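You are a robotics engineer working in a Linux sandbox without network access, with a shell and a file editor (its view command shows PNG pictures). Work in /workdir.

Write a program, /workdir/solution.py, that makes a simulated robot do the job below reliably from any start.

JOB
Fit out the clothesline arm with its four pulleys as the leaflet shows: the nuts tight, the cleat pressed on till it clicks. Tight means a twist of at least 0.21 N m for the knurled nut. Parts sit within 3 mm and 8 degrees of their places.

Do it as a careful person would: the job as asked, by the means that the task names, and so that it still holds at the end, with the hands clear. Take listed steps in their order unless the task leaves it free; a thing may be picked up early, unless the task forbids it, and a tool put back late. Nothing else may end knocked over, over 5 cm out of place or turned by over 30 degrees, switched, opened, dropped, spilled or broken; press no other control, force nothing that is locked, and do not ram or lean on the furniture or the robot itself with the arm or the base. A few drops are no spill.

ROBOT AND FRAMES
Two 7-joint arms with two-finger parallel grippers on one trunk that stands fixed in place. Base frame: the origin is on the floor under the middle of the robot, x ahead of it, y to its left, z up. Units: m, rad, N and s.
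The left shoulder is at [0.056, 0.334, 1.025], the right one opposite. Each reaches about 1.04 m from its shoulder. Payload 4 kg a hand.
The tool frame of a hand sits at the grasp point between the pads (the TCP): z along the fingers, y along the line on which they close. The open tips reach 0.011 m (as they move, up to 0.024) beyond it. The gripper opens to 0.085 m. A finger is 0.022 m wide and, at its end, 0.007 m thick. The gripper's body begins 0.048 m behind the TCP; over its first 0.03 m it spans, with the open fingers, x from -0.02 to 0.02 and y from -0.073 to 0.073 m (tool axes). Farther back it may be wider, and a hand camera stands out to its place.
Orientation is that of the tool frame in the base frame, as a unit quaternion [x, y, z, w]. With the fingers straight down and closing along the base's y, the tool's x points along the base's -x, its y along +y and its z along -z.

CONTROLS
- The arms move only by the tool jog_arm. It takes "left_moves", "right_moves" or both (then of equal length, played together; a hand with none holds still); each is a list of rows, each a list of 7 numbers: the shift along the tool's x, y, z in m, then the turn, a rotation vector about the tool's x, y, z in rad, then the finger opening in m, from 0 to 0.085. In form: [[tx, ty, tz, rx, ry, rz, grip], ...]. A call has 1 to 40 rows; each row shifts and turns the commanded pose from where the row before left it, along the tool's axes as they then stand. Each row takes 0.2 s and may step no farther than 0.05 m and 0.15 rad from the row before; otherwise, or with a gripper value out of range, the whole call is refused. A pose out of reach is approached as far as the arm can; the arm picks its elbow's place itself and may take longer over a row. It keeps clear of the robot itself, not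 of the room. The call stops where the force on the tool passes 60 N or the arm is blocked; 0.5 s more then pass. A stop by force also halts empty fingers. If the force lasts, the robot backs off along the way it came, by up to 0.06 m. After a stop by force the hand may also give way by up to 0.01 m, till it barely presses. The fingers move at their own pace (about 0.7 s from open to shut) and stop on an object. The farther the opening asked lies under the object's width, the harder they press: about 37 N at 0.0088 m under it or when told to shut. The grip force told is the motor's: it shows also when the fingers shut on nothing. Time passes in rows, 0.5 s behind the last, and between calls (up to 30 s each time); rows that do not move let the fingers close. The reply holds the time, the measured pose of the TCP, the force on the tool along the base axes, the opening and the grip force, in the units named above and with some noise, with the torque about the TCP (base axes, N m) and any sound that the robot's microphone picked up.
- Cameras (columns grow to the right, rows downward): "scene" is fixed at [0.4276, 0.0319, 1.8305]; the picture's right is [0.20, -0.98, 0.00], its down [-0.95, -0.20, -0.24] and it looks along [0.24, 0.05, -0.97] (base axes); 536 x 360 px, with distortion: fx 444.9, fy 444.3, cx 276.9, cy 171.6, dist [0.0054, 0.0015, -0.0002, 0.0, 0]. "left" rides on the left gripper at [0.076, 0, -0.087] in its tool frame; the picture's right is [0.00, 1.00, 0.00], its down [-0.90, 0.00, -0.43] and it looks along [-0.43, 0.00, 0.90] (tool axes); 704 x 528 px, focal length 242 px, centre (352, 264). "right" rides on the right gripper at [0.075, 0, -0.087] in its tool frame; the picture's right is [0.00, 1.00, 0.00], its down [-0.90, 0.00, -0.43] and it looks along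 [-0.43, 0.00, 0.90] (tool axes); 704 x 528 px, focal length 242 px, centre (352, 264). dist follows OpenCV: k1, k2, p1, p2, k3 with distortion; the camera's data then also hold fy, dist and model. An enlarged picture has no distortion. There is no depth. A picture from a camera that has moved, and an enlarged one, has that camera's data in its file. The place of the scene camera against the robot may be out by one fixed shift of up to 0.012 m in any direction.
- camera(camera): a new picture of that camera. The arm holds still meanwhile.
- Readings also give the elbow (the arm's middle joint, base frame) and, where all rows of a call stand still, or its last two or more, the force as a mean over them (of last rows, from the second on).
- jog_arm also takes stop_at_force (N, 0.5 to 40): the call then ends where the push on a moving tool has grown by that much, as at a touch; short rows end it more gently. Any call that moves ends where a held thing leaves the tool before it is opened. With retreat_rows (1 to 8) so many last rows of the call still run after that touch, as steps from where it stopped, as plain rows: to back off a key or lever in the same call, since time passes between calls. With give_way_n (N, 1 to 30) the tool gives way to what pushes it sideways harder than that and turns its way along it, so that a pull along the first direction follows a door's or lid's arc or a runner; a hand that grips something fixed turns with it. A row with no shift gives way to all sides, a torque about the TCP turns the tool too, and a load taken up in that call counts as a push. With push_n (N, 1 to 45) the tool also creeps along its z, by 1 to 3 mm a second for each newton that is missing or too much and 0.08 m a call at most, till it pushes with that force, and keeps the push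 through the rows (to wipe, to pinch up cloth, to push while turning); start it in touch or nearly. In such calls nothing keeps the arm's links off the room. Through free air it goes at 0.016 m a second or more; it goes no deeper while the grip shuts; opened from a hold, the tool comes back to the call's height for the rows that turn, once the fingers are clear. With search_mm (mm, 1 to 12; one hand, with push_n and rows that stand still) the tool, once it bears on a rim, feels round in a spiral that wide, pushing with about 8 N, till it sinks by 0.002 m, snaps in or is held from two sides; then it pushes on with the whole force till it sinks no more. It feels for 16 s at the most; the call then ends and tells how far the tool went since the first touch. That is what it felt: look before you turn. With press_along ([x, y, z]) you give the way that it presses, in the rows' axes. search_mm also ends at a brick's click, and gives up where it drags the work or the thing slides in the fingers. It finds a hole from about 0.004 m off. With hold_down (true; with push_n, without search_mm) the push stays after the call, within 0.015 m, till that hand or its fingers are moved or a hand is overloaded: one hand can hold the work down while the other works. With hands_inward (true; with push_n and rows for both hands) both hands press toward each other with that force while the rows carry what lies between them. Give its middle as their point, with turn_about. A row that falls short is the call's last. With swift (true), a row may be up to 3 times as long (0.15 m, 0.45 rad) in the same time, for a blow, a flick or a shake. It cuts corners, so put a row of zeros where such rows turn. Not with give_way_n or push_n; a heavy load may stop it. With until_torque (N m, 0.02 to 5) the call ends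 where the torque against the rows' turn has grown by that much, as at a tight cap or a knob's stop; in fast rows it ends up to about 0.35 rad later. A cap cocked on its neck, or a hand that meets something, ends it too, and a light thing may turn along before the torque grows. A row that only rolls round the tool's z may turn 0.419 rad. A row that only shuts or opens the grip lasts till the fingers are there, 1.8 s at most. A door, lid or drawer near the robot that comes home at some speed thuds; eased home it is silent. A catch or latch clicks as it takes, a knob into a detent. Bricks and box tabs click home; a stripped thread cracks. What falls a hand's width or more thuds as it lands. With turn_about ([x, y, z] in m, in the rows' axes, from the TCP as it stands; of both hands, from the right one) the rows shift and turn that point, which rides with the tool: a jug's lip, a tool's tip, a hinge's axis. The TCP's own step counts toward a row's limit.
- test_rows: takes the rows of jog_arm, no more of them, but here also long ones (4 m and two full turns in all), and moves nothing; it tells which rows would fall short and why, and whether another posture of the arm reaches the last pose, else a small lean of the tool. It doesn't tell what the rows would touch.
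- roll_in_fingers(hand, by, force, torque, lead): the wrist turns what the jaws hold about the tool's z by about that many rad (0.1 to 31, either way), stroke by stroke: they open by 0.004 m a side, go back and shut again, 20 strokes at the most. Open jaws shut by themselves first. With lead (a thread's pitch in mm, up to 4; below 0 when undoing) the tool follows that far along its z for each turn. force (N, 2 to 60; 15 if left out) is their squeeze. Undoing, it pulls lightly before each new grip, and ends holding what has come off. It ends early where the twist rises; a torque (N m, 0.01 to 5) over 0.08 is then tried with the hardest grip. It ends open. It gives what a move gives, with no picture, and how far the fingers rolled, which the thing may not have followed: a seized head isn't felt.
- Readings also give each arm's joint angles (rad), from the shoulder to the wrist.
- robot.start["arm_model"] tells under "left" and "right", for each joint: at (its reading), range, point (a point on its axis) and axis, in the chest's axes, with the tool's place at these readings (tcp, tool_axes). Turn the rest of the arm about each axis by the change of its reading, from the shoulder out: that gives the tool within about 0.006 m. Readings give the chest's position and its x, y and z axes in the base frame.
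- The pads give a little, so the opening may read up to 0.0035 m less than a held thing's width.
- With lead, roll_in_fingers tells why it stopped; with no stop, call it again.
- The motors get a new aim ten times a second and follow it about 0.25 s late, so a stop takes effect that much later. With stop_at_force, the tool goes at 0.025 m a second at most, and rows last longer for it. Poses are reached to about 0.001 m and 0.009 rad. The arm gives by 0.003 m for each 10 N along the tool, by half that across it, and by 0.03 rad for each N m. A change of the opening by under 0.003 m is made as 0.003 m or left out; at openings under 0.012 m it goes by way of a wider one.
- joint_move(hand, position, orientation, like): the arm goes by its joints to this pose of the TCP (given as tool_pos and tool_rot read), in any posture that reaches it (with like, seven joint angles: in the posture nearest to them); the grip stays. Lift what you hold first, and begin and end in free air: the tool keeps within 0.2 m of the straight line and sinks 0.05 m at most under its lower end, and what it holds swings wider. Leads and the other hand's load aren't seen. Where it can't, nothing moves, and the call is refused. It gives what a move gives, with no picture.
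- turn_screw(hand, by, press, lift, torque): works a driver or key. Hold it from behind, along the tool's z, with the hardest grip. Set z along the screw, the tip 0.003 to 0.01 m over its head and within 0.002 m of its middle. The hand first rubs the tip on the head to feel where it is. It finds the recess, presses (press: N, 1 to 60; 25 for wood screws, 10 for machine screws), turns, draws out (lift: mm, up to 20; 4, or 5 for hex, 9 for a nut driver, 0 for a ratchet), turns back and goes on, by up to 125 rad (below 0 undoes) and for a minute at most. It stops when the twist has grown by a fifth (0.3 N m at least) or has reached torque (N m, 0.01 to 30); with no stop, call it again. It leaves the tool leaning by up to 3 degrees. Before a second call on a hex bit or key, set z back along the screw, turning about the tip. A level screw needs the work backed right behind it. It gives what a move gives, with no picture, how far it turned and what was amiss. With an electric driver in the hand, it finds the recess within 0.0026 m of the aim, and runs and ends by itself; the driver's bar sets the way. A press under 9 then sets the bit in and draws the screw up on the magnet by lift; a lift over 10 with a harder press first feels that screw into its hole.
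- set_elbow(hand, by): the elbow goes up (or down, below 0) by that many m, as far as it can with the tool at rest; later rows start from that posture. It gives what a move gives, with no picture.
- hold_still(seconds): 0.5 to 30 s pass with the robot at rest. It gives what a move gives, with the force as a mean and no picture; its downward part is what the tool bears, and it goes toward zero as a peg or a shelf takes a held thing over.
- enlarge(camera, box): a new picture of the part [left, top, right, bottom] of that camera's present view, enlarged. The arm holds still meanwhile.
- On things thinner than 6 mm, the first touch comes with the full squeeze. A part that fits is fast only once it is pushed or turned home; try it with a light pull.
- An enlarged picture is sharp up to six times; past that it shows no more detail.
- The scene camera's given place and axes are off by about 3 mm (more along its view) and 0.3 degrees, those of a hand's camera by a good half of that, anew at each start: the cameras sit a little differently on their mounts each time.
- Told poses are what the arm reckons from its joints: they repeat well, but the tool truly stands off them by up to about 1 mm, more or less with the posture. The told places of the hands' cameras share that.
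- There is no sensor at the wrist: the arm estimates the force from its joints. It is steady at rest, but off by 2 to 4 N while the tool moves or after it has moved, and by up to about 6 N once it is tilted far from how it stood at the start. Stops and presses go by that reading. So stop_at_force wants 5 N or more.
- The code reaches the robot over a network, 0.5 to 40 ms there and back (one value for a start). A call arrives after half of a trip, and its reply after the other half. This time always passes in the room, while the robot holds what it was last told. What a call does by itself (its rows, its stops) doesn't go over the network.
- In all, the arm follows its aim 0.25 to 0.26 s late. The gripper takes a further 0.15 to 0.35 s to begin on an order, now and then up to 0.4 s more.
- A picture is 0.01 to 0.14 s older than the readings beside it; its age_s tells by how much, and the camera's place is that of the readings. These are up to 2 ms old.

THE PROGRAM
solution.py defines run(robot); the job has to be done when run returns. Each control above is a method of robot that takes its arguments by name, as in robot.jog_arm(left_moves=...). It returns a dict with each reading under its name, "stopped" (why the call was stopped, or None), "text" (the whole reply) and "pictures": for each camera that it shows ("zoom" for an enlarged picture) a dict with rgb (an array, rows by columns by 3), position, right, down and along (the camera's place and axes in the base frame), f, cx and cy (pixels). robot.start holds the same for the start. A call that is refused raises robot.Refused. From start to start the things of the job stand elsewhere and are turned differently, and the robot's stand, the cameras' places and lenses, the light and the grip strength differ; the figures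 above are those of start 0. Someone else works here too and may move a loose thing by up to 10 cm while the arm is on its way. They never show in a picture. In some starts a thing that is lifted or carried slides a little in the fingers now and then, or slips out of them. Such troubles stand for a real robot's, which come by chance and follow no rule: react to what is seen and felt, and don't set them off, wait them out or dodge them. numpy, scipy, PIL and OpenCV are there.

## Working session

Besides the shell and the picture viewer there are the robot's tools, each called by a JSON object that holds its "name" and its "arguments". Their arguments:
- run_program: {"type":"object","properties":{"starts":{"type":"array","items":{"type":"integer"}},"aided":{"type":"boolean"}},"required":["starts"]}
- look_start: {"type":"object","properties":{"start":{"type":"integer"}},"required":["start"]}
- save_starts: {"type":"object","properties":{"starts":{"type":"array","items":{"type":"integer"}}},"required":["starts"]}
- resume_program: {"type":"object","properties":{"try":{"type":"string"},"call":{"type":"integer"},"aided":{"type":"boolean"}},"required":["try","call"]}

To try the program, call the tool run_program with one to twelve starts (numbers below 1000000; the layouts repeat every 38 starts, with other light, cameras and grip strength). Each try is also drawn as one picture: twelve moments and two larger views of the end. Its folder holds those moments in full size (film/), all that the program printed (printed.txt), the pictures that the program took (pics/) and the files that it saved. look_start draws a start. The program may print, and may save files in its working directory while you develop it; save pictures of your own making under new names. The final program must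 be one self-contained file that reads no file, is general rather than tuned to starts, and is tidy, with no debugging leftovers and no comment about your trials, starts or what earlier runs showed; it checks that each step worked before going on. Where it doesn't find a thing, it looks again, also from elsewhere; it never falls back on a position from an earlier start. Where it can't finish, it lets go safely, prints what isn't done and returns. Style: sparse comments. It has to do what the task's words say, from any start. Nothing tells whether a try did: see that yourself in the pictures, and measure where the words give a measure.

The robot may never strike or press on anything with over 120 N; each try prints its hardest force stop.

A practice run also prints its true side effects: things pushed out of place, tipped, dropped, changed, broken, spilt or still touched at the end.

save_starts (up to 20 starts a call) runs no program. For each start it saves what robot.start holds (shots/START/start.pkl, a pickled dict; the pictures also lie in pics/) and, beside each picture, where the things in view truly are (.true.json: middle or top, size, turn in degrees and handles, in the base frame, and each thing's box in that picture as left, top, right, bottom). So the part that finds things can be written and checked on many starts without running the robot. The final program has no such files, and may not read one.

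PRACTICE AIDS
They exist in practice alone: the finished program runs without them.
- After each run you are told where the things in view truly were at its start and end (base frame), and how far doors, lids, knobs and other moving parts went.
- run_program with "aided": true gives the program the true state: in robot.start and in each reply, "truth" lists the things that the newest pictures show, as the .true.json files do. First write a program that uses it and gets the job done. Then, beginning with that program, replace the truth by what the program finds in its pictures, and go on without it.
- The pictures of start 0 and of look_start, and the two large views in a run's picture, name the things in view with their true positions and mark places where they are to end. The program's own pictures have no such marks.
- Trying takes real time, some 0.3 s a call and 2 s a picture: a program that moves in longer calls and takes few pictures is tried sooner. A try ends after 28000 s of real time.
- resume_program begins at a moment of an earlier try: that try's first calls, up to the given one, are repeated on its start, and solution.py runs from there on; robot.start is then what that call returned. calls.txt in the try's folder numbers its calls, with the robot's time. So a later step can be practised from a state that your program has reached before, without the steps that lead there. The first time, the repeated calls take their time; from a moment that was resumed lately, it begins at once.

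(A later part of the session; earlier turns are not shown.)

{"name": "run_program", "arguments": {"starts": [7,10,13,14,16,17,18,19,41,47,49,53]}}

```text
start 7: the program ran to its end; ended at 848 s after 397 calls; force stops 0; side effects: none; picture: runs/023_start7/film.png
truly, at the start (base frame, m): clothesline arm middle [0.601, 0.088, 0.77], turned -80.0 degrees; pulley bush middle [0.48, 0.497, 0.753], turned -86.0 degrees; line pulley middle [0.638, 0.477, 0.751], turned -86.0 degrees; line guard middle [0.6, -0.159, 0.758], turned -90.0 degrees; pulley bush middle [0.484, 0.443, 0.753], turned -86.0 degrees; line pulley middle [0.645, 0.378, 0.751], turned -86.0 degrees; line guard middle [0.6, -0.213, 0.758], turned -90.0 degrees; pulley bush middle [0.488, 0.389, 0.753], turned -86.0 degrees; line pulley middle [0.552, 0.471, 0.751], turned -86.0 degrees; line guard middle [0.6, -0.267, 0.758], turned -90.0 degrees; pulley bush middle [0.492, 0.336, 0.753], turned -86.0 degrees; line pulley middle [0.559, 0.371, 0.751], turned -86.0 degrees; line guard middle [0.6, -0.321, 0.758], turned -90.0 degrees; knurled nut middle [0.517, -0.159, 0.752], turned -90.0 degrees; knurled nut middle [0.517, -0.213, 0.752], turned -90.0 degrees; knurled nut middle [0.517, -0.267, 0.752], turned -90.0 degrees
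truly, at the end (base frame, m): clothesline arm middle [0.599, 0.089, 0.77], turned -80.0 degrees; pulley bush middle [0.605, 0.057, 0.767], turned 148.0 degrees; line pulley middle [0.617, -0.022, 0.767], turned -133.0 degrees; line guard middle [0.577, 0.215, 0.765], turned -81.0 degrees; pulley bush middle [0.578, 0.214, 0.767], turned -114.0 degrees; line pulley middle [0.592, 0.136, 0.768], turned -111.0 degrees; line guard middle [0.592, 0.137, 0.765], turned -81.0 degrees; pulley bush middle [0.592, 0.136, 0.767], turned -114.0 degrees; line pulley middle [0.604, 0.057, 0.768], turned -129.0 degrees; line guard middle [0.605, 0.057, 0.765], turned -81.0 degrees; pulley bush middle [0.618, -0.022, 0.767], turned -49.0 degrees; line pulley middle [0.578, 0.215, 0.767], turned -103.0 degrees; line guard middle [0.618, -0.022, 0.765], turned -80.0 degrees; knurled nut middle [0.578, 0.215, 0.788], turned -154.0 degrees; knurled nut middle [0.605, 0.057, 0.788], turned 142.0 degrees; knurled nut middle [0.591, 0.136, 0.788], turned 172.0 degrees

start 10: the program ran to its end; ended at 825 s after 370 calls; force stops 0; side effects: none; picture: runs/023_start10/film.png
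truly, at the start (base frame, m): clothesline arm middle [0.557, 0.084, 0.77], turned -98.0 degrees; pulley bush middle [0.468, 0.503, 0.753], turned -89.0 degrees; line pulley middle [0.625, 0.476, 0.751], turned -89.0 degrees; line guard middle [0.6, -0.159, 0.758], turned -90.0 degrees; pulley bush middle [0.47, 0.449, 0.753], turned -89.0 degrees; line pulley middle [0.627, 0.376, 0.751], turned -89.0 degrees; line guard middle [0.6, -0.213, 0.758], turned -90.0 degrees; pulley bush middle [0.471, 0.395, 0.753], turned -89.0 degrees; line pulley middle [0.539, 0.474, 0.751], turned -89.0 degrees; line guard middle [0.6, -0.267, 0.758], turned -90.0 degrees; pulley bush middle [0.472, 0.341, 0.753], turned -89.0 degrees; line pulley middle [0.541, 0.374, 0.751], turned -89.0 degrees; line guard middle [0.6, -0.321, 0.758], turned -90.0 degrees; knurled nut middle [0.517, -0.159, 0.752], turned -90.0 degrees; knurled nut middle [0.517, -0.213, 0.752], turned -90.0 degrees; knurled nut middle [0.517, -0.267, 0.752], turned -90.0 degrees
truly, at the end (base frame, m): clothesline arm middle [0.555, 0.085, 0.77], turned -98.0 degrees; pulley bush middle [0.539, -0.026, 0.767], turned 133.0 degrees; line pulley middle [0.55, 0.053, 0.768], turned -132.0 degrees; line guard middle [0.572, 0.211, 0.765], turned -98.0 degrees; pulley bush middle [0.572, 0.211, 0.767], turned -118.0 degrees; line pulley middle [0.572, 0.211, 0.768], turned -106.0 degrees; line guard middle [0.562, 0.132, 0.765], turned -98.0 degrees; pulley bush middle [0.561, 0.132, 0.767], turned -119.0 degrees; line pulley middle [0.539, -0.026, 0.767], turned -142.0 degrees; line guard middle [0.551, 0.053, 0.765], turned -98.0 degrees; pulley bush middle [0.55, 0.053, 0.767], turned -30.0 degrees;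 line pulley middle [0.561, 0.132, 0.768], turned -114.0 degrees; line guard middle [0.54, -0.026, 0.765], turned -98.0 degrees; knurled nut middle [0.572, 0.212, 0.788], turned -160.0 degrees; knurled nut middle [0.561, 0.133, 0.788], turned 156.0 degrees; knurled nut middle [0.55, 0.053, 0.788], turned 170.0 degrees

start 13: the program ran to its end; ended at 946 s after 428 calls; force stops 0; side effects: none; picture: runs/023_start13/film.png
truly, at the start (base frame, m): clothesline arm middle [0.664, 0.036, 0.77], turned -96.0 degrees; pulley bush middle [0.574, 0.442, 0.753], turned -81.0 degrees; line pulley middle [0.733, 0.436, 0.751], turned -81.0 degrees; line guard middle [0.695, -0.201, 0.758], turned -86.0 degrees; pulley bush middle [0.582, 0.389, 0.753], turned -81.0 degrees; line pulley middle [0.749, 0.337, 0.751], turned -81.0 degrees; line guard middle [0.699, -0.255, 0.758], turned -86.0 degrees; pulley bush middle [0.591, 0.336, 0.753], turned -81.0 degrees; line pulley middle [0.648, 0.423, 0.751], turned -81.0 degrees; line guard middle [0.702, -0.309, 0.758], turned -86.0 degrees; pulley bush middle [0.599, 0.282, 0.753], turned -81.0 degrees; line pulley middle [0.664, 0.324, 0.751], turned -81.0 degrees; line guard middle [0.705, -0.363, 0.758], turned -86.0 degrees; knurled nut middle [0.612, -0.206, 0.752], turned -86.0 degrees; knurled nut middle [0.616, -0.26, 0.752], turned -86.0 degrees; knurled nut middle [0.619, -0.314, 0.752], turned -86.0 degrees
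truly, at the end (base frame, m): clothesline arm middle [0.662, 0.036, 0.77], turned -96.0 degrees; pulley bush middle [0.65, -0.076, 0.767], turned -69.0 degrees; line pulley middle [0.675, 0.163, 0.768], turned -99.0 degrees; line guard middle [0.675, 0.163, 0.765], turned -96.0 degrees; pulley bush middle [0.675, 0.162, 0.767], turned -102.0 degrees; line pulley middle [0.649, -0.076, 0.768], turned -116.0 degrees; line guard middle [0.667, 0.084, 0.765], turned -96.0 degrees; pulley bush middle [0.666, 0.084, 0.767], turned -103.0 degrees; line pulley middle [0.666, 0.084, 0.768], turned -112.0 degrees; line guard middle [0.649, -0.076, 0.765], turned -97.0 degrees; pulley bush middle [0.658, 0.004, 0.767], turned -35.0 degrees; line pulley middle [0.657, 0.005, 0.768], turned -109.0 degrees; line guard middle [0.658, 0.004, 0.765], turned 84.0 degrees; knurled nut middle [0.658, 0.004, 0.788], turned 77.0 degrees; knurled nut middle [0.667, 0.084, 0.788], turned 115.0 degrees; knurled nut middle [0.675, 0.163, 0.788], turned -179.0 degrees
the nut was not gripped; trying again

start 14: the program ran to its end; ended at 868 s after 398 calls; force stops 0; side effects: none; picture: runs/023_start14/film.png
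truly, at the start (base frame, m): clothesline arm middle [0.625, 0.132, 0.77], turned -87.0 degrees; pulley bush middle [0.512, 0.56, 0.753], turned -91.0 degrees; line pulley middle [0.668, 0.526, 0.751], turned -91.0 degrees; line guard middle [0.648, -0.105, 0.758], turned -86.0 degrees; pulley bush middle [0.512, 0.506, 0.753], turned -91.0 degrees; line pulley middle [0.666, 0.426, 0.751], turned -91.0 degrees; line guard middle [0.651, -0.159, 0.758], turned -86.0 degrees; pulley bush middle [0.511, 0.452, 0.753], turned -91.0 degrees; line pulley middle [0.582, 0.527, 0.751], turned -91.0 degrees; line guard middle [0.654, -0.213, 0.758], turned -86.0 degrees; pulley bush middle [0.51, 0.398, 0.753], turned -91.0 degrees; line pulley middle [0.58, 0.427, 0.751], turned -91.0 degrees; line guard middle [0.658, -0.267, 0.758], turned -86.0 degrees; knurled nut middle [0.565, -0.11, 0.752], turned -86.0 degrees; knurled nut middle [0.568, -0.164, 0.752], turned -86.0 degrees; knurled nut middle [0.572, -0.218, 0.752], turned -86.0 degrees
truly, at the end (base frame, m): clothesline arm middle [0.624, 0.132, 0.77], turned -87.0 degrees; pulley bush middle [0.63, 0.02, 0.767], turned 145.0 degrees; line pulley middle [0.626, 0.099, 0.768], turned -129.0 degrees; line guard middle [0.618, 0.26, 0.765], turned -87.0 degrees; pulley bush middle [0.622, 0.18, 0.767], turned -126.0 degrees; line pulley middle [0.623, 0.18, 0.767], turned -116.0 degrees; line guard middle [0.622, 0.179, 0.765], turned -87.0 degrees; pulley bush middle [0.617, 0.259, 0.767], turned -115.0 degrees; line pulley middle [0.63, 0.02, 0.768], turned -140.0 degrees; line guard middle [0.626, 0.099, 0.765], turned -87.0 degrees; pulley bush middle [0.626, 0.099, 0.767], turned 159.0 degrees; line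 pulley middle [0.617, 0.26, 0.767], turned -109.0 degrees; line guard middle [0.631, 0.02, 0.765], turned -87.0 degrees; knurled nut middle [0.618, 0.259, 0.788], turned -165.0 degrees; knurled nut middle [0.626, 0.1, 0.788], turned 159.0 degrees; knurled nut middle [0.622, 0.18, 0.788], turned 171.0 degrees

start 16: the program ran to its end; ended at 954 s after 422 calls; force stops 0; side effects: none; picture: runs/023_start16/film.png
truly, at the start (base frame, m): clothesline arm middle [0.7, 0.102, 0.77], turned -97.0 degrees; pulley bush middle [0.546, 0.499, 0.753], turned -89.0 degrees; line pulley middle [0.703, 0.471, 0.751], turned -89.0 degrees; line guard middle [0.694, -0.146, 0.758], turned -90.0 degrees; pulley bush middle [0.547, 0.445, 0.753], turned -89.0 degrees; line pulley middle [0.705, 0.371, 0.751], turned -89.0 degrees; line guard middle [0.695, -0.2, 0.758], turned -90.0 degrees; pulley bush middle [0.548, 0.391, 0.753], turned -89.0 degrees; line pulley middle [0.617, 0.47, 0.751], turned -89.0 degrees; line guard middle [0.695, -0.254, 0.758], turned -90.0 degrees; pulley bush middle [0.549, 0.337, 0.753], turned -89.0 degrees; line pulley middle [0.619, 0.37, 0.751], turned -89.0 degrees; line guard middle [0.695, -0.308, 0.758], turned -90.0 degrees; knurled nut middle [0.611, -0.147, 0.752], turned -90.0 degrees; knurled nut middle [0.612, -0.201, 0.752], turned -90.0 degrees; knurled nut middle [0.612, -0.255, 0.752], turned -90.0 degrees
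truly, at the end (base frame, m): clothesline arm middle [0.674, 0.09, 0.77], turned -93.0 degrees; pulley bush middle [0.672, 0.057, 0.767], turned 168.0 degrees; line pulley middle [0.676, 0.137, 0.768], turned -119.0 degrees; line guard middle [0.68, 0.217, 0.765], turned -93.0 degrees; pulley bush middle [0.681, 0.217, 0.767], turned -113.0 degrees; line pulley middle [0.681, 0.218, 0.768], turned -103.0 degrees; line guard middle [0.676, 0.137, 0.765], turned -90.0 degrees; pulley bush middle [0.677, 0.137, 0.767], turned -115.0 degrees; line pulley middle [0.668, -0.023, 0.768], turned -133.0 degrees; line guard middle [0.673, 0.058, 0.765], turned -92.0 degrees; pulley bush middle [0.668, -0.022, 0.767], turned -50.0 degrees; line pulley middle [0.673, 0.058, 0.769], turned -117.0 degrees; line guard middle [0.668, -0.022, 0.765], turned -93.0 degrees; knurled nut middle [0.672, 0.058, 0.788], turned 97.0 degrees; knurled nut middle [0.676, 0.138, 0.788], turned 179.0 degrees; knurled nut middle [0.68, 0.218, 0.788], turned 53.0 degrees

start 17: the program ran to its end; ended at 828 s after 369 calls; force stops 0; side effects: none; picture: runs/023_start17/film.png
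truly, at the start (base frame, m): clothesline arm middle [0.57, -0.066, 0.77], turned -91.0 degrees; pulley bush middle [0.464, 0.339, 0.753], turned -87.0 degrees; line pulley middle [0.621, 0.317, 0.751], turned -87.0 degrees; line guard middle [0.6, -0.309, 0.758], turned -90.0 degrees; pulley bush middle [0.467, 0.285, 0.753], turned -87.0 degrees; line pulley middle [0.627, 0.217, 0.751], turned -87.0 degrees; line guard middle [0.6, -0.363, 0.758], turned -90.0 degrees; pulley bush middle [0.47, 0.231, 0.753], turned -87.0 degrees; line pulley middle [0.535, 0.312, 0.751], turned -87.0 degrees; line guard middle [0.6, -0.417, 0.758], turned -90.0 degrees; pulley bush middle [0.473, 0.177, 0.753], turned -87.0 degrees; line pulley middle [0.541, 0.212, 0.751], turned -87.0 degrees; line guard middle [0.6, -0.471, 0.758], turned -90.0 degrees; knurled nut middle [0.517, -0.309, 0.752], turned -90.0 degrees; knurled nut middle [0.517, -0.363, 0.752], turned -90.0 degrees; knurled nut middle [0.517, -0.417, 0.752], turned -90.0 degrees
truly, at the end (base frame, m): clothesline arm middle [0.569, -0.068, 0.77], turned -92.0 degrees; pulley bush middle [0.566, -0.179, 0.767], turned -43.0 degrees; line pulley middle [0.568, -0.099, 0.768], turned -125.0 degrees; line guard middle [0.566, -0.179, 0.765], turned -92.0 degrees; pulley bush middle [0.571, -0.019, 0.767], turned -114.0 degrees; line pulley middle [0.573, 0.061, 0.768], turned -104.0 degrees; line guard middle [0.568, -0.099, 0.765], turned 88.0 degrees; pulley bush middle [0.573, 0.06, 0.767], turned -101.0 degrees; line pulley middle [0.566, -0.18, 0.768], turned -129.0 degrees; line guard middle [0.571, -0.019, 0.765], turned 88.0 degrees; pulley bush middle [0.568, -0.099, 0.767], turned -172.0 degrees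; line pulley middle [0.57, -0.019, 0.768], turned -107.0 degrees; line guard middle [0.573, 0.061, 0.765], turned 87.0 degrees; knurled nut middle [0.565, -0.179, 0.788], turned -148.0 degrees; knurled nut middle [0.573, 0.06, 0.788], turned 167.0 degrees; knurled nut middle [0.571, -0.02, 0.788], turned 163.0 degrees

start 18: the program ran to its end; ended at 943 s after 407 calls; force stops 0; side effects: none; picture: runs/023_start18/film.png
truly, at the start (base frame, m): clothesline arm middle [0.721, -0.074, 0.77], turned -84.0 degrees; pulley bush middle [0.616, 0.339, 0.753], turned -84.0 degrees; line pulley middle [0.774, 0.323, 0.751], turned -84.0 degrees; line guard middle [0.75, -0.309, 0.758], turned -90.0 degrees; pulley bush middle [0.621, 0.285, 0.753], turned -84.0 degrees; line pulley middle [0.784, 0.224, 0.751], turned -84.0 degrees; line guard middle [0.75, -0.363, 0.758], turned -90.0 degrees; pulley bush middle [0.627, 0.231, 0.753], turned -84.0 degrees; line pulley middle [0.689, 0.315, 0.751], turned -84.0 degrees; line guard middle [0.75, -0.417, 0.758], turned -90.0 degrees; pulley bush middle [0.632, 0.177, 0.753], turned -84.0 degrees; line pulley middle [0.699, 0.215, 0.751], turned -84.0 degrees; line guard middle [0.75, -0.471, 0.758], turned -90.0 degrees; knurled nut middle [0.667, -0.309, 0.752], turned -90.0 degrees; knurled nut middle [0.667, -0.363, 0.752], turned -90.0 degrees; knurled nut middle [0.667, -0.417, 0.752], turned -90.0 degrees
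truly, at the end (base frame, m): clothesline arm middle [0.672, -0.071, 0.77], turned -77.0 degrees; pulley bush middle [0.679, -0.102, 0.767], turned -31.0 degrees; line pulley middle [0.679, -0.102, 0.768], turned -118.0 degrees; line guard middle [0.661, -0.024, 0.765], turned -77.0 degrees; pulley bush middle [0.643, 0.054, 0.767], turned -105.0 degrees; line pulley middle [0.698, -0.18, 0.768], turned -114.0 degrees; line guard middle [0.643, 0.054, 0.765], turned 103.0 degrees; pulley bush middle [0.661, -0.024, 0.767], turned -103.0 degrees; line pulley middle [0.661, -0.024, 0.768], turned -113.0 degrees; line guard middle [0.679, -0.102, 0.765], turned 103.0 degrees; pulley bush middle [0.698, -0.18, 0.767], turned -28.0 degrees; line pulley middle [0.643, 0.053, 0.768], turned -100.0 degrees; line guard middle [0.698, -0.181, 0.765], turned 103.0 degrees; knurled nut middle [0.698, -0.18, 0.788], turned -148.0 degrees; knurled nut middle [0.643, 0.054, 0.788], turned 172.0 degrees; knurled nut middle [0.661, -0.024, 0.788], turned 160.0 degrees

start 19: the program ran to its end; ended at 976 s after 440 calls; force stops 0; side effects: none; picture: runs/023_start19/film.png
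truly, at the start (base frame, m): clothesline arm middle [0.715, 0.037, 0.77], turned -82.0 degrees; pulley bush middle [0.626, 0.438, 0.753], turned -82.0 degrees; line pulley middle [0.785, 0.429, 0.751], turned -82.0 degrees; line guard middle [0.75, -0.209, 0.758], turned -90.0 degrees; pulley bush middle [0.634, 0.384, 0.753], turned -82.0 degrees; line pulley middle [0.799, 0.33, 0.751], turned -82.0 degrees; line guard middle [0.75, -0.263, 0.758], turned -90.0 degrees; pulley bush middle [0.641, 0.331, 0.753], turned -82.0 degrees; line pulley middle [0.7, 0.417, 0.751], turned -82.0 degrees; line guard middle [0.75, -0.317, 0.758], turned -90.0 degrees; pulley bush middle [0.649, 0.277, 0.753], turned -82.0 degrees; line pulley middle [0.714, 0.318, 0.751], turned -82.0 degrees; line guard middle [0.75, -0.371, 0.758], turned -90.0 degrees; knurled nut middle [0.667, -0.209, 0.752], turned -90.0 degrees; knurled nut middle [0.667, -0.263, 0.752], turned -90.0 degrees; knurled nut middle [0.667, -0.317, 0.752], turned -90.0 degrees
truly, at the end (base frame, m): clothesline arm middle [0.66, 0.055, 0.77], turned -78.0 degrees; pulley bush middle [0.683, -0.054, 0.767], turned -65.0 degrees; line pulley middle [0.666, 0.024, 0.767], turned -118.0 degrees; line guard middle [0.649, 0.102, 0.765], turned -78.0 degrees; pulley bush middle [0.649, 0.102, 0.767], turned -110.0 degrees; line pulley middle [0.682, -0.054, 0.768], turned -114.0 degrees; line guard middle [0.682, -0.054, 0.765], turned -78.0 degrees; pulley bush middle [0.634, 0.181, 0.767], turned -98.0 degrees; line pulley middle [0.649, 0.102, 0.768], turned -112.0 degrees; line guard middle [0.666, 0.024, 0.765], turned 102.0 degrees; pulley bush middle [0.666, 0.024, 0.767], turned -25.0 degrees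; line pulley middle [0.633, 0.181, 0.767], turned -97.0 degrees; line guard middle [0.633, 0.181, 0.765], turned 102.0 degrees; knurled nut middle [0.666, 0.024, 0.788], turned 80.0 degrees; knurled nut middle [0.633, 0.18, 0.788], turned 170.0 degrees; knurled nut middle [0.65, 0.102, 0.788], turned 174.0 degrees

start 41: the program ran to its end; ended at 990 s after 457 calls; force stops 0; side effects: none; picture: runs/023_start41/film.png
truly, at the start (base frame, m): clothesline arm middle [0.755, 0.056, 0.77], turned -90.0 degrees; pulley bush middle [0.617, 0.456, 0.753], turned -86.0 degrees; line pulley middle [0.775, 0.435, 0.751], turned -86.0 degrees; line guard middle [0.779, -0.207, 0.758], turned -95.0 degrees; pulley bush middle [0.621, 0.402, 0.753], turned -86.0 degrees; line pulley middle [0.782, 0.335, 0.751], turned -86.0 degrees; line guard middle [0.774, -0.261, 0.758], turned -95.0 degrees; pulley bush middle [0.625, 0.348, 0.753], turned -86.0 degrees; line pulley middle [0.689, 0.43, 0.751], turned -86.0 degrees; line guard middle [0.769, -0.315, 0.758], turned -95.0 degrees; pulley bush middle [0.628, 0.294, 0.753], turned -86.0 degrees; line pulley middle [0.696, 0.33, 0.751], turned -86.0 degrees; line guard middle [0.765, -0.369, 0.758], turned -95.0 degrees; knurled nut middle [0.696, -0.2, 0.752], turned -95.0 degrees; knurled nut middle [0.691, -0.254, 0.752], turned -95.0 degrees; knurled nut middle [0.687, -0.308, 0.752], turned -95.0 degrees
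truly, at the end (base frame, m): clothesline arm middle [0.655, 0.065, 0.77], turned -76.0 degrees; pulley bush middle [0.681, -0.044, 0.767], turned 141.0 degrees; line pulley middle [0.681, -0.044, 0.768], turned -125.0 degrees; line guard middle [0.624, 0.188, 0.765], turned -76.0 degrees; pulley bush middle [0.643, 0.111, 0.767], turned -114.0 degrees; line pulley middle [0.663, 0.033, 0.768], turned -113.0 degrees; line guard middle [0.662, 0.033, 0.765], turned -76.0 degrees; pulley bush middle [0.624, 0.188, 0.767], turned -98.0 degrees; line pulley middle [0.624, 0.188, 0.768], turned -113.0 degrees; line guard middle [0.643, 0.112, 0.765], turned -76.0 degrees; pulley bush middle [0.663, 0.034, 0.767], turned -22.0 degrees; line pulley middle [0.643, 0.111, 0.768], turned -107.0 degrees; line guard middle [0.681, -0.044, 0.765], turned -76.0 degrees; knurled nut middle [0.662, 0.034, 0.788], turned 81.0 degrees; knurled nut middle [0.624, 0.189, 0.788], turned 179.0 degrees; knurled nut middle [0.643, 0.111, 0.788], turned 167.0 degrees

start 47: the program ran to its end; ended at 957 s after 446 calls; force stops 0; side effects: none; picture: runs/023_start47/film.png
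truly, at the start (base frame, m): clothesline arm middle [0.739, 0.099, 0.77], turned -77.0 degrees; pulley bush middle [0.597, 0.506, 0.753], turned -92.0 degrees; line pulley middle [0.752, 0.47, 0.751], turned -92.0 degrees; line guard middle [0.75, -0.159, 0.758], turned -90.0 degrees; pulley bush middle [0.596, 0.452, 0.753], turned -92.0 degrees; line pulley middle [0.749, 0.37, 0.751], turned -92.0 degrees; line guard middle [0.75, -0.213, 0.758], turned -90.0 degrees; pulley bush middle [0.594, 0.399, 0.753], turned -92.0 degrees; line pulley middle [0.666, 0.473, 0.751], turned -92.0 degrees; line guard middle [0.75, -0.267, 0.758], turned -90.0 degrees; pulley bush middle [0.592, 0.345, 0.753], turned -92.0 degrees; line pulley middle [0.663, 0.373, 0.751], turned -92.0 degrees; line guard middle [0.75, -0.321, 0.758], turned -90.0 degrees; knurled nut middle [0.667, -0.159, 0.752], turned -90.0 degrees; knurled nut middle [0.667, -0.213, 0.752], turned -90.0 degrees; knurled nut middle [0.667, -0.267, 0.752], turned -90.0 degrees
truly, at the end (base frame, m): clothesline arm middle [0.617, 0.064, 0.77], turned -57.0 degrees; pulley bush middle [0.634, 0.037, 0.767], turned 148.0 degrees; line pulley middle [0.678, -0.031, 0.768], turned -136.0 degrees; line guard middle [0.678, -0.03, 0.765], turned 123.0 degrees; pulley bush middle [0.591, 0.105, 0.767], turned -157.0 degrees; line pulley middle [0.634, 0.037, 0.768], turned -119.0 degrees; line guard middle [0.634, 0.037, 0.765], turned 122.0 degrees; pulley bush middle [0.547, 0.172, 0.767], turned -119.0 degrees; line pulley middle [0.547, 0.172, 0.767], turned -125.0 degrees; line guard middle [0.591, 0.105, 0.765], turned -57.0 degrees; pulley bush middle [0.678, -0.03, 0.767], turned 177.0 degrees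; line pulley middle [0.591, 0.104, 0.768], turned -120.0 degrees; line guard middle [0.548, 0.172, 0.765], turned -57.0 degrees; knurled nut middle [0.634, 0.037, 0.788], turned 76.0 degrees; knurled nut middle [0.548, 0.172, 0.788], turned 160.0 degrees; knurled nut middle [0.591, 0.105, 0.788], turned 148.0 degrees
the bush was not gripped; trying again

start 49: the program ran to its end; ended at 971 s after 459 calls; force stops 0; side effects: none; picture: runs/023_start49/film.png
truly, at the start (base frame, m): clothesline arm middle [0.572, -0.001, 0.77], turned -85.0 degrees; pulley bush middle [0.421, 0.429, 0.753], turned -90.0 degrees; line pulley middle [0.577, 0.398, 0.751], turned -90.0 degrees; line guard middle [0.626, -0.26, 0.758], turned -95.0 degrees; pulley bush middle [0.421, 0.375, 0.753], turned -90.0 degrees; line pulley middle [0.577, 0.298, 0.751], turned -90.0 degrees; line guard middle [0.622, -0.314, 0.758], turned -95.0 degrees; pulley bush middle [0.421, 0.321, 0.753], turned -90.0 degrees; line pulley middle [0.491, 0.398, 0.751], turned -90.0 degrees; line guard middle [0.617, -0.367, 0.758], turned -95.0 degrees; pulley bush middle [0.421, 0.267, 0.753], turned -90.0 degrees; line pulley middle [0.491, 0.298, 0.751], turned -90.0 degrees; line guard middle [0.613, -0.421, 0.758], turned -95.0 degrees; knurled nut middle [0.543, -0.253, 0.752], turned -95.0 degrees; knurled nut middle [0.539, -0.307, 0.752], turned -95.0 degrees; knurled nut middle [0.535, -0.361, 0.752], turned -95.0 degrees
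truly, at the end (base frame, m): clothesline arm middle [0.572, -0.003, 0.77], turned -85.0 degrees; pulley bush middle [0.568, 0.045, 0.767], turned 136.0 degrees; line pulley middle [0.575, -0.034, 0.768], turned -136.0 degrees; line guard middle [0.561, 0.126, 0.765], turned -86.0 degrees; pulley bush middle [0.582, -0.114, 0.767], turned -136.0 degrees; line pulley middle [0.568, 0.045, 0.768], turned -116.0 degrees; line guard middle [0.568, 0.045, 0.765], turned -85.0 degrees; pulley bush middle [0.575, -0.034, 0.767], turned -123.0 degrees; line pulley middle [0.582, -0.114, 0.768], turned -137.0 degrees; line guard middle [0.575, -0.034, 0.765], turned -85.0 degrees; pulley bush middle [0.561, 0.125, 0.767], turned -145.0 degrees; line pulley middle [0.561, 0.125, 0.768], turned -107.0 degrees; line guard middle [0.582, -0.114, 0.765], turned 95.0 degrees; knurled nut middle [0.575, -0.034, 0.788], turned 73.0 degrees; knurled nut middle [0.568, 0.045, 0.788], turned 149.0 degrees; knurled nut middle [0.561, 0.125, 0.788], turned 173.0 degrees
no loose bush is in sight; trying again
the pulley was not gripped; trying again
the cleat does not go onto its post; trying again

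start 53: the program ran to its end; ended at 972 s after 421 calls; force stops 0; side effects: none; picture: runs/023_start53/film.png
truly, at the start (base frame, m): clothesline arm middle [0.745, -0.056, 0.77], turned -89.0 degrees; pulley bush middle [0.588, 0.377, 0.753], turned -100.0 degrees; line pulley middle [0.736, 0.319, 0.751], turned -100.0 degrees; line guard middle [0.758, -0.294, 0.758], turned -83.0 degrees; pulley bush middle [0.578, 0.324, 0.753], turned -100.0 degrees; line pulley middle [0.718, 0.22, 0.751], turned -100.0 degrees; line guard middle [0.764, -0.347, 0.758], turned -83.0 degrees; pulley bush middle [0.568, 0.271, 0.753], turned -100.0 degrees; line pulley middle [0.651, 0.334, 0.751], turned -100.0 degrees; line guard middle [0.77, -0.401, 0.758], turned -83.0 degrees; pulley bush middle [0.559, 0.218, 0.753], turned -100.0 degrees; line pulley middle [0.633, 0.236, 0.751], turned -100.0 degrees; line guard middle [0.777, -0.454, 0.758], turned -83.0 degrees; knurled nut middle [0.676, -0.303, 0.752], turned -83.0 degrees; knurled nut middle [0.682, -0.357, 0.752], turned -83.0 degrees; knurled nut middle [0.688, -0.41, 0.752], turned -83.0 degrees
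truly, at the end (base frame, m): clothesline arm middle [0.67, -0.069, 0.77], turned -78.0 degrees; pulley bush middle [0.694, -0.178, 0.767], turned 126.0 degrees; line pulley middle [0.694, -0.178, 0.768], turned -138.0 degrees; line guard middle [0.643, 0.056, 0.765], turned 102.0 degrees; pulley bush middle [0.643, 0.056, 0.767], turned -125.0 degrees; line pulley middle [0.676, -0.101, 0.768], turned -125.0 degrees; line guard middle [0.66, -0.022, 0.765], turned 102.0 degrees; pulley bush middle [0.659, -0.022, 0.767], turned -124.0 degrees; line pulley middle [0.659, -0.022, 0.768], turned -132.0 degrees; line guard middle [0.677, -0.1, 0.765], turned 102.0 degrees; pulley bush middle [0.676, -0.1, 0.767], turned -178.0 degrees; line pulley middle [0.643, 0.055, 0.768], turned -116.0 degrees; line guard middle [0.694, -0.178, 0.765], turned 102.0 degrees; knurled nut middle [0.694, -0.178, 0.788], turned -146.0 degrees; knurled nut middle [0.643, 0.056, 0.788], turned 166.0 degrees; knurled nut middle [0.66, -0.022, 0.788], turned 159.0 degrees
the right hand did not get there: out of reach; trying again
```

```bash
cd /workdir/runs; grep -H "TROUBLE\|SLID" 023_start*/notes.txt | cut -c1-170; grep -n "  rail" 023_start47/notes.txt; echo; n=$(grep -n TROUBLE 023_start53/notes.txt | head -1 | cut -d: -f1); sed -n "$((n-8)),$((n+1))p" 023_start53/notes.txt | grep -v "@" | cut -c1-260
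```

```text
023_start13/notes.txt:SLID guard [ 0.09 -0.03  5.02] [ 3.14  0.   -0.01] s0.97 w65.1 par [-0.09  0.2   0.  ]
023_start13/notes.txt:TROUBLE take the nut was not gripped
023_start18/notes.txt:SLID guard [ 0.34 -0.04  3.71] [-3.14 -0.   -0.  ] s0.94 w65.3 par [0.27 0.37 0.  ]
023_start18/notes.txt:SLID nut [0.4  0.   9.26] [-0.    0.    0.01] s0.99 w26.8 par [-0.15  0.02 -0.  ]
023_start41/notes.txt:SLID guard [-4.62  0.1  11.06] [-0.01  0.01 -0.12] s0.74 w65.3 par [ 1.06 -0.3   0.39]
023_start47/notes.txt:TROUBLE take the bush was not gripped
023_start49/notes.txt:TROUBLE take the pulley was not gripped
023_start49/notes.txt:SLID guard [0.38 0.01 3.62] [-0.  0. -0.] s0.93 w65.2 par [ 0.4   0.09 -0.  ]
023_start49/notes.txt:TROUBLE mount the cleat does not go onto its post
023_start53/notes.txt:TROUBLE take the right hand did not get there: out of reach
51:  rail tube [711.04 223.61 758.  ] yaw -77.4 tilt 0.0 s0.00
65:  rail tube [596.1  185.18 758.  ] yaw -61.4 tilt 0.0 s0.00
83:  rail tube [596.04 185.28 758.  ] yaw -61.4 tilt 0.0 s0.00
110:  rail tube [546.44 170.83 758.  ] yaw -56.7 tilt 0.0 s0.00

  -> guard [ 677.45 -100.21  779.41] yaw -77.9 tilt 0.6 s0.80 [-0.01  0.01 -1.36]
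PRINT above -0.1 gap 0.4
FIT [261] guard 3
TAKE [261] right guard [ 776. -449.  773.] yaw 96.0 tilt 0.0 s0.84 lean 0.45 cross False take -1.47 put 1.79 cost 4.2
  #262 jog_ r n26 t417.2 r693 p[ 769.4 -377.8  834. ] w72.5 F[-1.2  4.   0.5] T[-0.8  -0.11  0.04] q6 1.36 q7 -1.60   
  #264 jog_ r n3 t418.4 r695 p[ 779.1 -454.2  804.1] w72.5 F[ 1.1  2.9 -0.1] T[-0.71  0.22 -0.12] q6 1.26 q7 -1.51   
  #265 jog_ r n1 t419.8 r696 p[ 774.7 -453.2  795.4] w72.5 F[-0.3  2.2 -1. ] T[-0.84  0.01  0.14] q6 1.26 q7 -1.51   
TROUBLE take the right hand did not get there: out of reach
PRINT the right hand did not get there: out of reach; trying again
```

```bash
cd /workdir/runs; n=$(grep -n "FIT.*cleat" 023_start49/notes.txt | head -1 | cut -d: -f1); sed -n "$n,\$p" 023_start49/notes.txt | cut -c1-200 | grep -v "CHECK_HOLD" | awk '!/@/ || /peg/ || c++<8' | head -120; grep -m5 stock 023_start49/notes.txt | cut -c1-420
```

```text
FIT [391] cleat 4
TAKE [391] right cleat [ 476.  -327.   767.5] yaw 84.0 tilt 0.0 s0.74 lean 0.00 cross False take 1.47 put 0.09 cost 3.9
  #392 jog_ r n16 t881.6 r1883 p[ 468.3 -396.4  833.3] w31.1 F[1.3 1.1 0.1] T[0.03 0.29 0.16] q6 0.82 q7 1.02   
    @393 fit cleat [ 477.06 -328.86  767.33] yaw 84.4 tilt 0.0 s0.48 d[ 0.06  0.14 -0.17] from s0.72
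  #394 jog_ r n3 t883.6 r1886 p[ 476.5 -330.2  798.4] w31.1 F[ 0.7 -0.1 -0.8] T[0.27 0.15 0.36] q6 0.74 q7 0.81   
  #395 jog_ r n5 t885.2 r1887 p[ 476.5 -329.2  777.4] w31.1 F[ 1.5 -0.6 -0.6] T[0.22 0.33 0.36] q6 0.69 q7 0.78 {'stop_at_force': 8}  
  #396 jog_ r n1 t887.0 r1889 p[ 477.1 -328.   777.5] w18.7 F[ 1.4 -0.6 -0.5] T[0.11 0.22 0.34] q6 0.69 q7 0.78   
NOTE_HOLD [396]
    @397 fit cleat [ 476.97 -334.35  767.5 ] yaw 85.5 tilt 0.0 s0.25 d[0.55 0.48 0.  ] from s0.74
    @397 fit cleat [ 477.16 -332.57  767.5 ] yaw 84.6 tilt 0.0 s0.39 d[0.59 0.77 0.  ] from s0.74
    @397 fit cleat [ 477.07 -329.31  767.5 ] yaw 83.4 tilt 0.0 s0.58 d[0.35 2.54 0.  ] from s0.74
    @397 fit cleat [ 477.25 -328.13  767.5 ] yaw 83.8 tilt 0.0 s0.38 d[0.38 2.22 0.  ] from s0.74
    @397 fit cleat [ 477.23 -327.66  767.5 ] yaw 84.5 tilt 0.0 s0.72 d[0.22 1.2  0.  ] from s0.74
    @397 fit cleat [ 477.31 -327.11  767.5 ] yaw 84.3 tilt 0.0 s0.71 d[0.14 0.25 0.  ] from s0.74
    @397 fit cleat [ 477.57 -325.84  767.5 ] yaw 84.1 tilt 0.0 s0.74 d[0.26 0.03 0.  ] from s0.74
  held cleat [-0.86  0.   10.  ] [-0.  0.  0.] s0.72 w18.7 par [1.22 0.1  0.  ]
MOUNT [397] right cleat [ 477.06 -328.86  767.5 ] yaw 84.4 tilt 0.0 s0.74 lean 0.00 cross False take 1.47 put 0.09 cost 3.9 4
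  #398 jog_ r n16 t891.0 r1897 p[ 513.3 -174.   842.2] w18.7 F[ 0.9 -1.   0.1] T[0.22 0.44 0.23] q6 0.87 q7 -0.51   
    @399 fit peg [ 584.73 -167.47  770.  ] yaw -85.2 tilt 0.0 s0.80 d[-0.1  -0.05  0.  ] from s0.85
  #401 jog_ r n5 t892.7 r1901 p[ 586.  -167.5  807.6] w18.7 F[ 0.1  0.2 -0.8] T[0.19 0.15 0.22] q6 0.93 q7 -0.45   
  #403 jog_ r n1 t893.6 r1903 p[ 585.7 -167.5  806.6] w18.7 F[ 0.1  0.4 -0.8] T[0.17 0.15 0.26] q6 0.92 q7 -0.45   
  #404 jog_ r n9 t895.1 r1907 p[ 585.9 -167.6  802.1] w18.7 F[ 0.2 -0.5 -0.1] T[0.25 0.24 0.37] q6 0.92 q7 -0.45 {'stop_at_force': 6} stopped in row 5 (right hand): the force on the tool changed by as
PRINT cleat 4 gap 10.6 entry [ 0.31 -0.21 10.6 ]
  #405 jog_ r n6 t896.8 r1910 p[ 510.2 -174.3  842.2] w18.7 F[ 1.4  0.3 -0.8] T[0.1  0.21 0.01] q6 0.84 q7 -0.49   
    @406 fit peg [ 584.58 -167.7   770.  ] yaw -85.2 tilt 0.0 s0.80 d[0.09 0.02 0.  ] from s0.85
  #408 jog_ r n6 t898.7 r1914 p[ 585.2 -167.2  806.4] w18.7 F[ 0.6 -0.8  0.6] T[0.27 0.38 0.18] q6 0.91 q7 -0.43   
  #410 jog_ r n1 t899.5 r1916 p[ 585.9 -167.5  806.6] w18.7 F[ 1.5  0.  -0.1] T[0.16 0.2  0.21] q6 0.92 q7 -0.46   
  #411 jog_ r n9 t901.1 r1920 p[ 585.3 -167.3  800.6] w18.7 F[ 0.9 -0.3 -0.8] T[0.27 0.29 0.28] q6 0.90 q7 -0.46 {'stop_at_force': 6} stopped in row 5 (right hand): the force on the tool changed by as
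PRINT cleat 4 gap 9.1 entry [-0.13  0.32  9.1 ]
  #412 jog_ r n6 t902.9 r1923 p[ 510.8 -175.5  841.9] w18.7 F[ 0.9 -0.5 -0.2] T[0.28 0.4  0.23] q6 0.85 q7 -0.49   
    @413 fit peg [ 585.88 -167.46  770.  ] yaw -85.0 tilt 0.0 s0.79 d[ 0.05 -0.01  0.  ] from s0.86
  #415 jog_ r n6 t904.8 r1927 p[ 586.9 -167.3  807.8] w18.7 F[ 1.  -0.9 -1. ] T[0.29 0.6  0.14] q6 0.93 q7 -0.45   
  #417 jog_ r n1 t905.6 r1929 p[ 586.6 -167.4  806.2] w18.7 F[ 1.6 -0.9 -1.3] T[0.23 0.53 0.22] q6 0.93 q7 -0.45   
  #418 jog_ r n9 t907.1 r1934 p[ 586.6 -167.2  802.3] w18.7 F[-0.1 -1.4 -1.3] T[0.4  0.27 0.36] q6 0.92 q7 -0.45 {'stop_at_force': 6} stopped in row 5 (right hand): the force on the tool changed by as
PRINT cleat 4 gap 10.8 entry [-0.14  0.19 10.8 ]
  #419 jog_ r n6 t909.1 r1939 p[ 512.  -174.7  842.3] w18.7 F[ 1.4 -0.8 -0.3] T[0.24 0.22 0.16] q6 0.85 q7 -0.50   
    @420 fit peg [ 585.53 -167.74  770.  ] yaw -85.1 tilt 0.0 s0.80 d[-0.09 -0.03  0.  ] from s0.86
  #422 jog_ r n5 t910.8 r1943 p[ 586.2 -167.5  807.5] w18.7 F[ 0.9  0.1 -1. ] T[0.22 0.28 0.37] q6 0.93 q7 -0.46   
  #424 jog_ r n1 t911.6 r1944 p[ 586.4 -167.3  806.2] w18.7 F[ 0.7 -0.2 -1.3] T[0.23 0.27 0.4 ] q6 0.93 q7 -0.46   
  #425 jog_ r n9 t913.1 r1948 p[ 587.  -167.7  802.6] w18.7 F[ 0.8 -0.3 -0.9] T[0.23 0.25 0.42] q6 0.92 q7 -0.46 {'stop_at_force': 6} stopped in row 5 (right hand): the force on the tool changed by as
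PRINT cleat 4 gap 11.1 entry [ 0.61 -0.03 11.1 ]
TROUBLE mount the cleat does not go onto its post
PRINT the cleat does not go onto its post; trying again
FREE_HANDS [425] 
PUT_DOWN [425]  cleat [ 477.06 -328.86  767.5 ] yaw 84.4 tilt 0.0 s0.74 1.4727082479717584
  #426 jog_ r n17 t917.0 r1954 p[ 477.1 -327.9  791.4] w18.7 F[1.2 0.3 0.8] T[0.1  0.29 0.14] q6 0.72 q7 0.83   
  #427 jog_ r n9 t919.6 r1958 p[ 477.3 -328.1  775.2] w18.7 F[ 0.8  0.3 -0.5] T[0.16 0.3  0.17] q6 0.68 q7 0.80 {'stop_at_force': 6} stopped in row 9 (right hand): the force on the tool changed by as 
  #428 jog_ r n1 t920.7 r1959 p[ 477.4 -328.1  775.2] w25.9 F[ 0.8  0.2 -0.4] T[0.16 0.31 0.16] q6 0.68 q7 0.80   
  #429 jog_ r n3 t921.8 r1960 p[ 477.6 -327.6  833.4] w25.9 F[ 1.5  0.6 -0.2] T[0.07 0.31 0.11] q6 0.82 q7 0.90   
FIND_RAIL [429] 
  #430 jog_ r n14 t925.3 r1963 p[ 379.4 -499.6  980.6] w25.9 F[ 1.4  0.  -0.9] T[0.18 0.45 0.18] q6 1.09 q7 0.35   
  #431 jog_ l n12 t928.5 r1965 p[ 470.    59.1 1049.3] w19.6 F[ 0.1 -3.3  1.2] T[ 0.59 -0.1   0.09] q6 1.06 q7 -0.94   
  #433 jog_ l n6 t931.4 r1969 p[505.  148.8 842.7] w19.6 F[-0.1 -1.2  1.1] T[ 0.29 -0.07  0.01] q6 0.47 q7 -0.44   
  #435 jog_ l n4 t933.6 r1971 p[525.8   1.5 842.8] w19.6 F[ 0.9 -0.8 -0.7] T[ 0.29 -0.07 -0.21] q6 0.63 q7 -0.40   
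  rail tube [560.88 125.43 758.  ] yaw -85.0 tilt 0.0 s0.00
TAKE_UP_AGAIN [436] cleat 4
  #437 jog_ l n4 t935.0 r1973 p[ 543.5 -126.2  843.2] w19.6 F[ 1.7 -1.9  1.9] T[ 0.62  0.27 -0.23] q6 0.86 q7 -0.33   
SIGHT_PART [437]  cleat 4
TAKE_STOCK [438] 
  #439 jog_ l n19 t940.4 r1977 p[381.5 499.2 978.7] w19.6 F[ 1.3 -2.2  0.9] T[ 0.22  0.12 -0.06] q6 1.08 q7 0.40   
  #440 jog_ r n7 t943.1 r1979 p[ 449.6 -240.6 1049.9] w25.9 F[ 1.7 -0.3  0.7] T[0.26 0.4  0.15] q6 0.91 q7 -0.39   
  stock [('tr', 504, 348, 80), ('tr', 554, -334, 74), ('cl', 478, -327, 75)]
TAKE [441] right cleat [ 478.  -327.   767.5] yaw 84.0 tilt 0.0 s0.76 lean 0.00 cross False take 1.47 put 0.09 cost 3.9
  #442 jog_ r n13 t950.3 r1989 p[ 471.3 -396.4  832.9] w30.8 F[ 1.   1.4 -0.6] T[-0.09  0.07  0.21] q6 0.85 q7 1.00   
  #444 jog_ r n3 t951.5 r1991 p[ 477.9 -327.6  797.8] w30.8 F[ 0.5  0.3 -0.3] T[0.04 0.15 0.17] q6 0.75 q7 0.79   
  #445 jog_ r n5 t953.8 r1993 p[ 478.3 -327.6  777.6] w30.8 F[ 0.6 -0.7 -0.1] T[0.49 0.19 0.22] q6 0.71 q7 0.75 {'stop_at_force': 8}  
  #446 jog_ r n1 t955.1 r1994 p[ 478.3 -327.6  777.6] w18.7 F[ 0.6 -0.7 -0.1] T[0.49 0.2  0.22] q6 0.71 q7 0.75   
NOTE_HOLD [446]
  held cleat [-0.41 -0.   10.1 ] [-0.01 -0.    0.  ] s0.79 w18.7 par [ 1.51  0.3  -0.  ]
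MOUNT [447] right cleat [ 477.67 -327.98  767.5 ] yaw 84.5 tilt 0.0 s0.76 lean 0.00 cross False take 1.47 put 0.09 cost 3.9 4
  #448 jog_ r n16 t959.2 r2002 p[ 512.8 -174.5  842. ] w18.7 F[ 0.2 -1.1 -0.4] T[0.36 0.25 0.27] q6 0.86 q7 -0.54   
    @449 fit peg [ 585.69 -167.54  770.  ] yaw -85.1 tilt 0.0 s0.79 d[ 0.1  -0.08  0.  ] from s0.84
  #451 jog_ r n5 t961.0 r2006 p[ 585.8 -166.9  807.7] w18.7 F[ 0.7  0.  -0.5] T[0.32 0.33 0.14] q6 0.94 q7 -0.48   
  #453 jog_ r n1 t961.8 r2008 p[ 586.  -167.5  806.2] w18.7 F[ 0.6 -0.6 -0.9] T[0.23 0.3  0.29] q6 0.93 q7 -0.48   
  #454 jog_ r n9 t963.9 r2013 p[ 586.3 -167.4  792.7] w18.7 F[ 1.  -0.2  0.3] T[0.14 0.33 0.21] q6 0.91 q7 -0.49 {'stop_at_force': 6} stopped in row 8 (right hand): the force on the tool changed by as
PRINT cleat 4 gap 1.1 entry [0.18 0.07 1.1 ]
  #455 jog_ r n12 t966.8 r2025 p[ 584.9 -167.6  791. ] w18.7 F[-0.2 -0.5  0. ] T[0.35 0.29 0.18] q6 0.86 q7 -0.49 {'stop_at_force': 32} stopped in row 12 (right hand): the force on the tool changed by
  #456 jog_ r n1 t968.0 r2028 p[ 585.3 -168.   791.1] w25.9 F[ 1.1 -1.3 -0.1] T[0.36 0.39 0.15] q6 0.89 q7 -0.48   
  #457 jog_ r n3 t969.2 r2029 p[ 586.3 -167.4  832.8] w25.9 F[ 0.9 -0.1 -1.4] T[0.18 0.3  0.1 ] q6 0.98 q7 -0.46   
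SIGHT_PART [457]  cleat 4
  -> cleat [ 585.04 -167.38  778.8 ] yaw 5.5 tilt 1.5 s0.55 [-0.01 -0.03  0.1 ]
PRINT above -2.7 gap -0.6
FREE_HANDS [458] 
  #459 jog_ r n5 t971.2 r2032 p[ 586.5 -167.1  912.6] w25.9 F[ 0.5 -0.3 -1.3] T[0.24 0.31 0.24] q6 1.17 q7 -0.42   
cpu 54.382391589
TRUTH []
  stock [('tr', 556, -330, 76), ('gu', 613, -419, 87), ('gu', 621, -312, 86), ('gu', 617, -365, 86), ('gu', 625, -259, 86), ('cl', 478, -327, 75), ('nu', 540, -306, 69), ('nu', 530, -412, 68), ('nu', 544, -252, 66), ('nu', 534, -359, 66)]
  stock [('tr', 554, -334, 76), ('gu', 612, -419, 87), ('gu', 620, -312, 85), ('gu', 616, -366, 84), ('gu', 623, -258, 83), ('cl', 476, -327, 74), ('nu', 542, -252, 71), ('nu', 532, -360, 70), ('nu', 538, -306, 69), ('nu', 530, -413, 65)]
  stock [('tr', 554, -334, 76), ('tr', 508, 348, 84), ('pu', 580, 300, 78), ('pu', 493, 400, 78), ('pu', 493, 299, 78), ('pu', 579, 400, 77), ('bu', 423, 431, 73), ('bu', 424, 268, 68), ('nu', 423, 323, 61), ('gu', 612, -419, 87), ('gu', 620, -312, 85), ('gu', 616, -366, 84), ('gu', 623, -258, 83), ('cl', 476, -327, 74), ('nu', 542, -252, 71), ('nu', 532, -360, 70), ('nu', 538, -306, 69), ('nu', 530, -413, 65)]
  stock [('tr', 554, -334, 76), ('tr', 504, 348, 87), ('pu', 492, 298, 79), ('pu', 578, 298, 79), ('pu', 492, 398, 79), ('pu', 578, 398, 78), ('bu', 423, 429, 72), ('bu', 423, 267, 66), ('nu', 422, 321, 60), ('gu', 612, -419, 87), ('gu', 620, -312, 85), ('gu', 616, -366, 84), ('gu', 623, -258, 83), ('cl', 476, -327, 74), ('nu', 542, -252, 71), ('nu', 532, -360, 70), ('nu', 538, -306, 69), ('nu', 530, -413, 65)]
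  stock [('tr', 554, -334, 76), ('tr', 502, 348, 71), ('pu', 578, 299, 79), ('pu', 492, 398, 79), ('pu', 492, 298, 78), ('pu', 578, 398, 78), ('nu', 422, 322, 57), ('gu', 612, -419, 87), ('gu', 620, -312, 85), ('gu', 616, -366, 84), ('gu', 623, -258, 83), ('cl', 476, -327, 74), ('nu', 542, -252, 71), ('nu', 532, -360, 70), ('nu', 538, -306, 69), ('nu', 530, -413, 65)]
```

```bash
cd /workdir/dev; grep -n -A1 "^TAKE_STOCK" ../runs/023_start49/notes.txt | head -20 | cut -c1-80; python3 show.py 023_start49 2 1.0 393 397 443 458
```

```text
1:TAKE_STOCK [0] 
2-  #1 jog_ l n26 t5.8 r4 p[380.8 499.5 980.9] w85.1 F[ 0.9 -2.7  0.4] T[ 0.44 -
--
20:TAKE_STOCK [17] 
21-  #18 jog_ r n14 t33.7 r48 p[ 450.2 -239.1 1049.7] w85.1 F[ 2.1 -0.9  1.2] T[
--
23:TAKE_STOCK [19] 
24-  #20 jog_ r n7 t39.9 r59 p[ 379.8 -500.6  980.6] w85.1 F[ 2.  -0.6 -1. ] T[0
--
42:TAKE_STOCK [36] 
43-  #37 jog_ l n14 t64.6 r102 p[ 449.2  320.2 1050.6] w85.1 F[1.1 0.1 0.8] T[ 0
--
159:TAKE_STOCK [86] 
160-  #87 jog_ l n12 t143.8 r219 p[ 449.9  320.9 1049.2] w20.9 F[ 0.6 -1.8  0.8]
--
162:TAKE_STOCK [88] 
163-  #89 jog_ l n7 t150.1 r228 p[ 470.6   60.7 1049.4] w20.9 F[-0.3 -0.2  1. ] 
--
410:TAKE_STOCK [184] 
411-  #185 jog_ l n12 t276.9 r450 p[ 450.9  319.8 1048.3] w64.1 F[-1.6 -0.4 -0.4
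```

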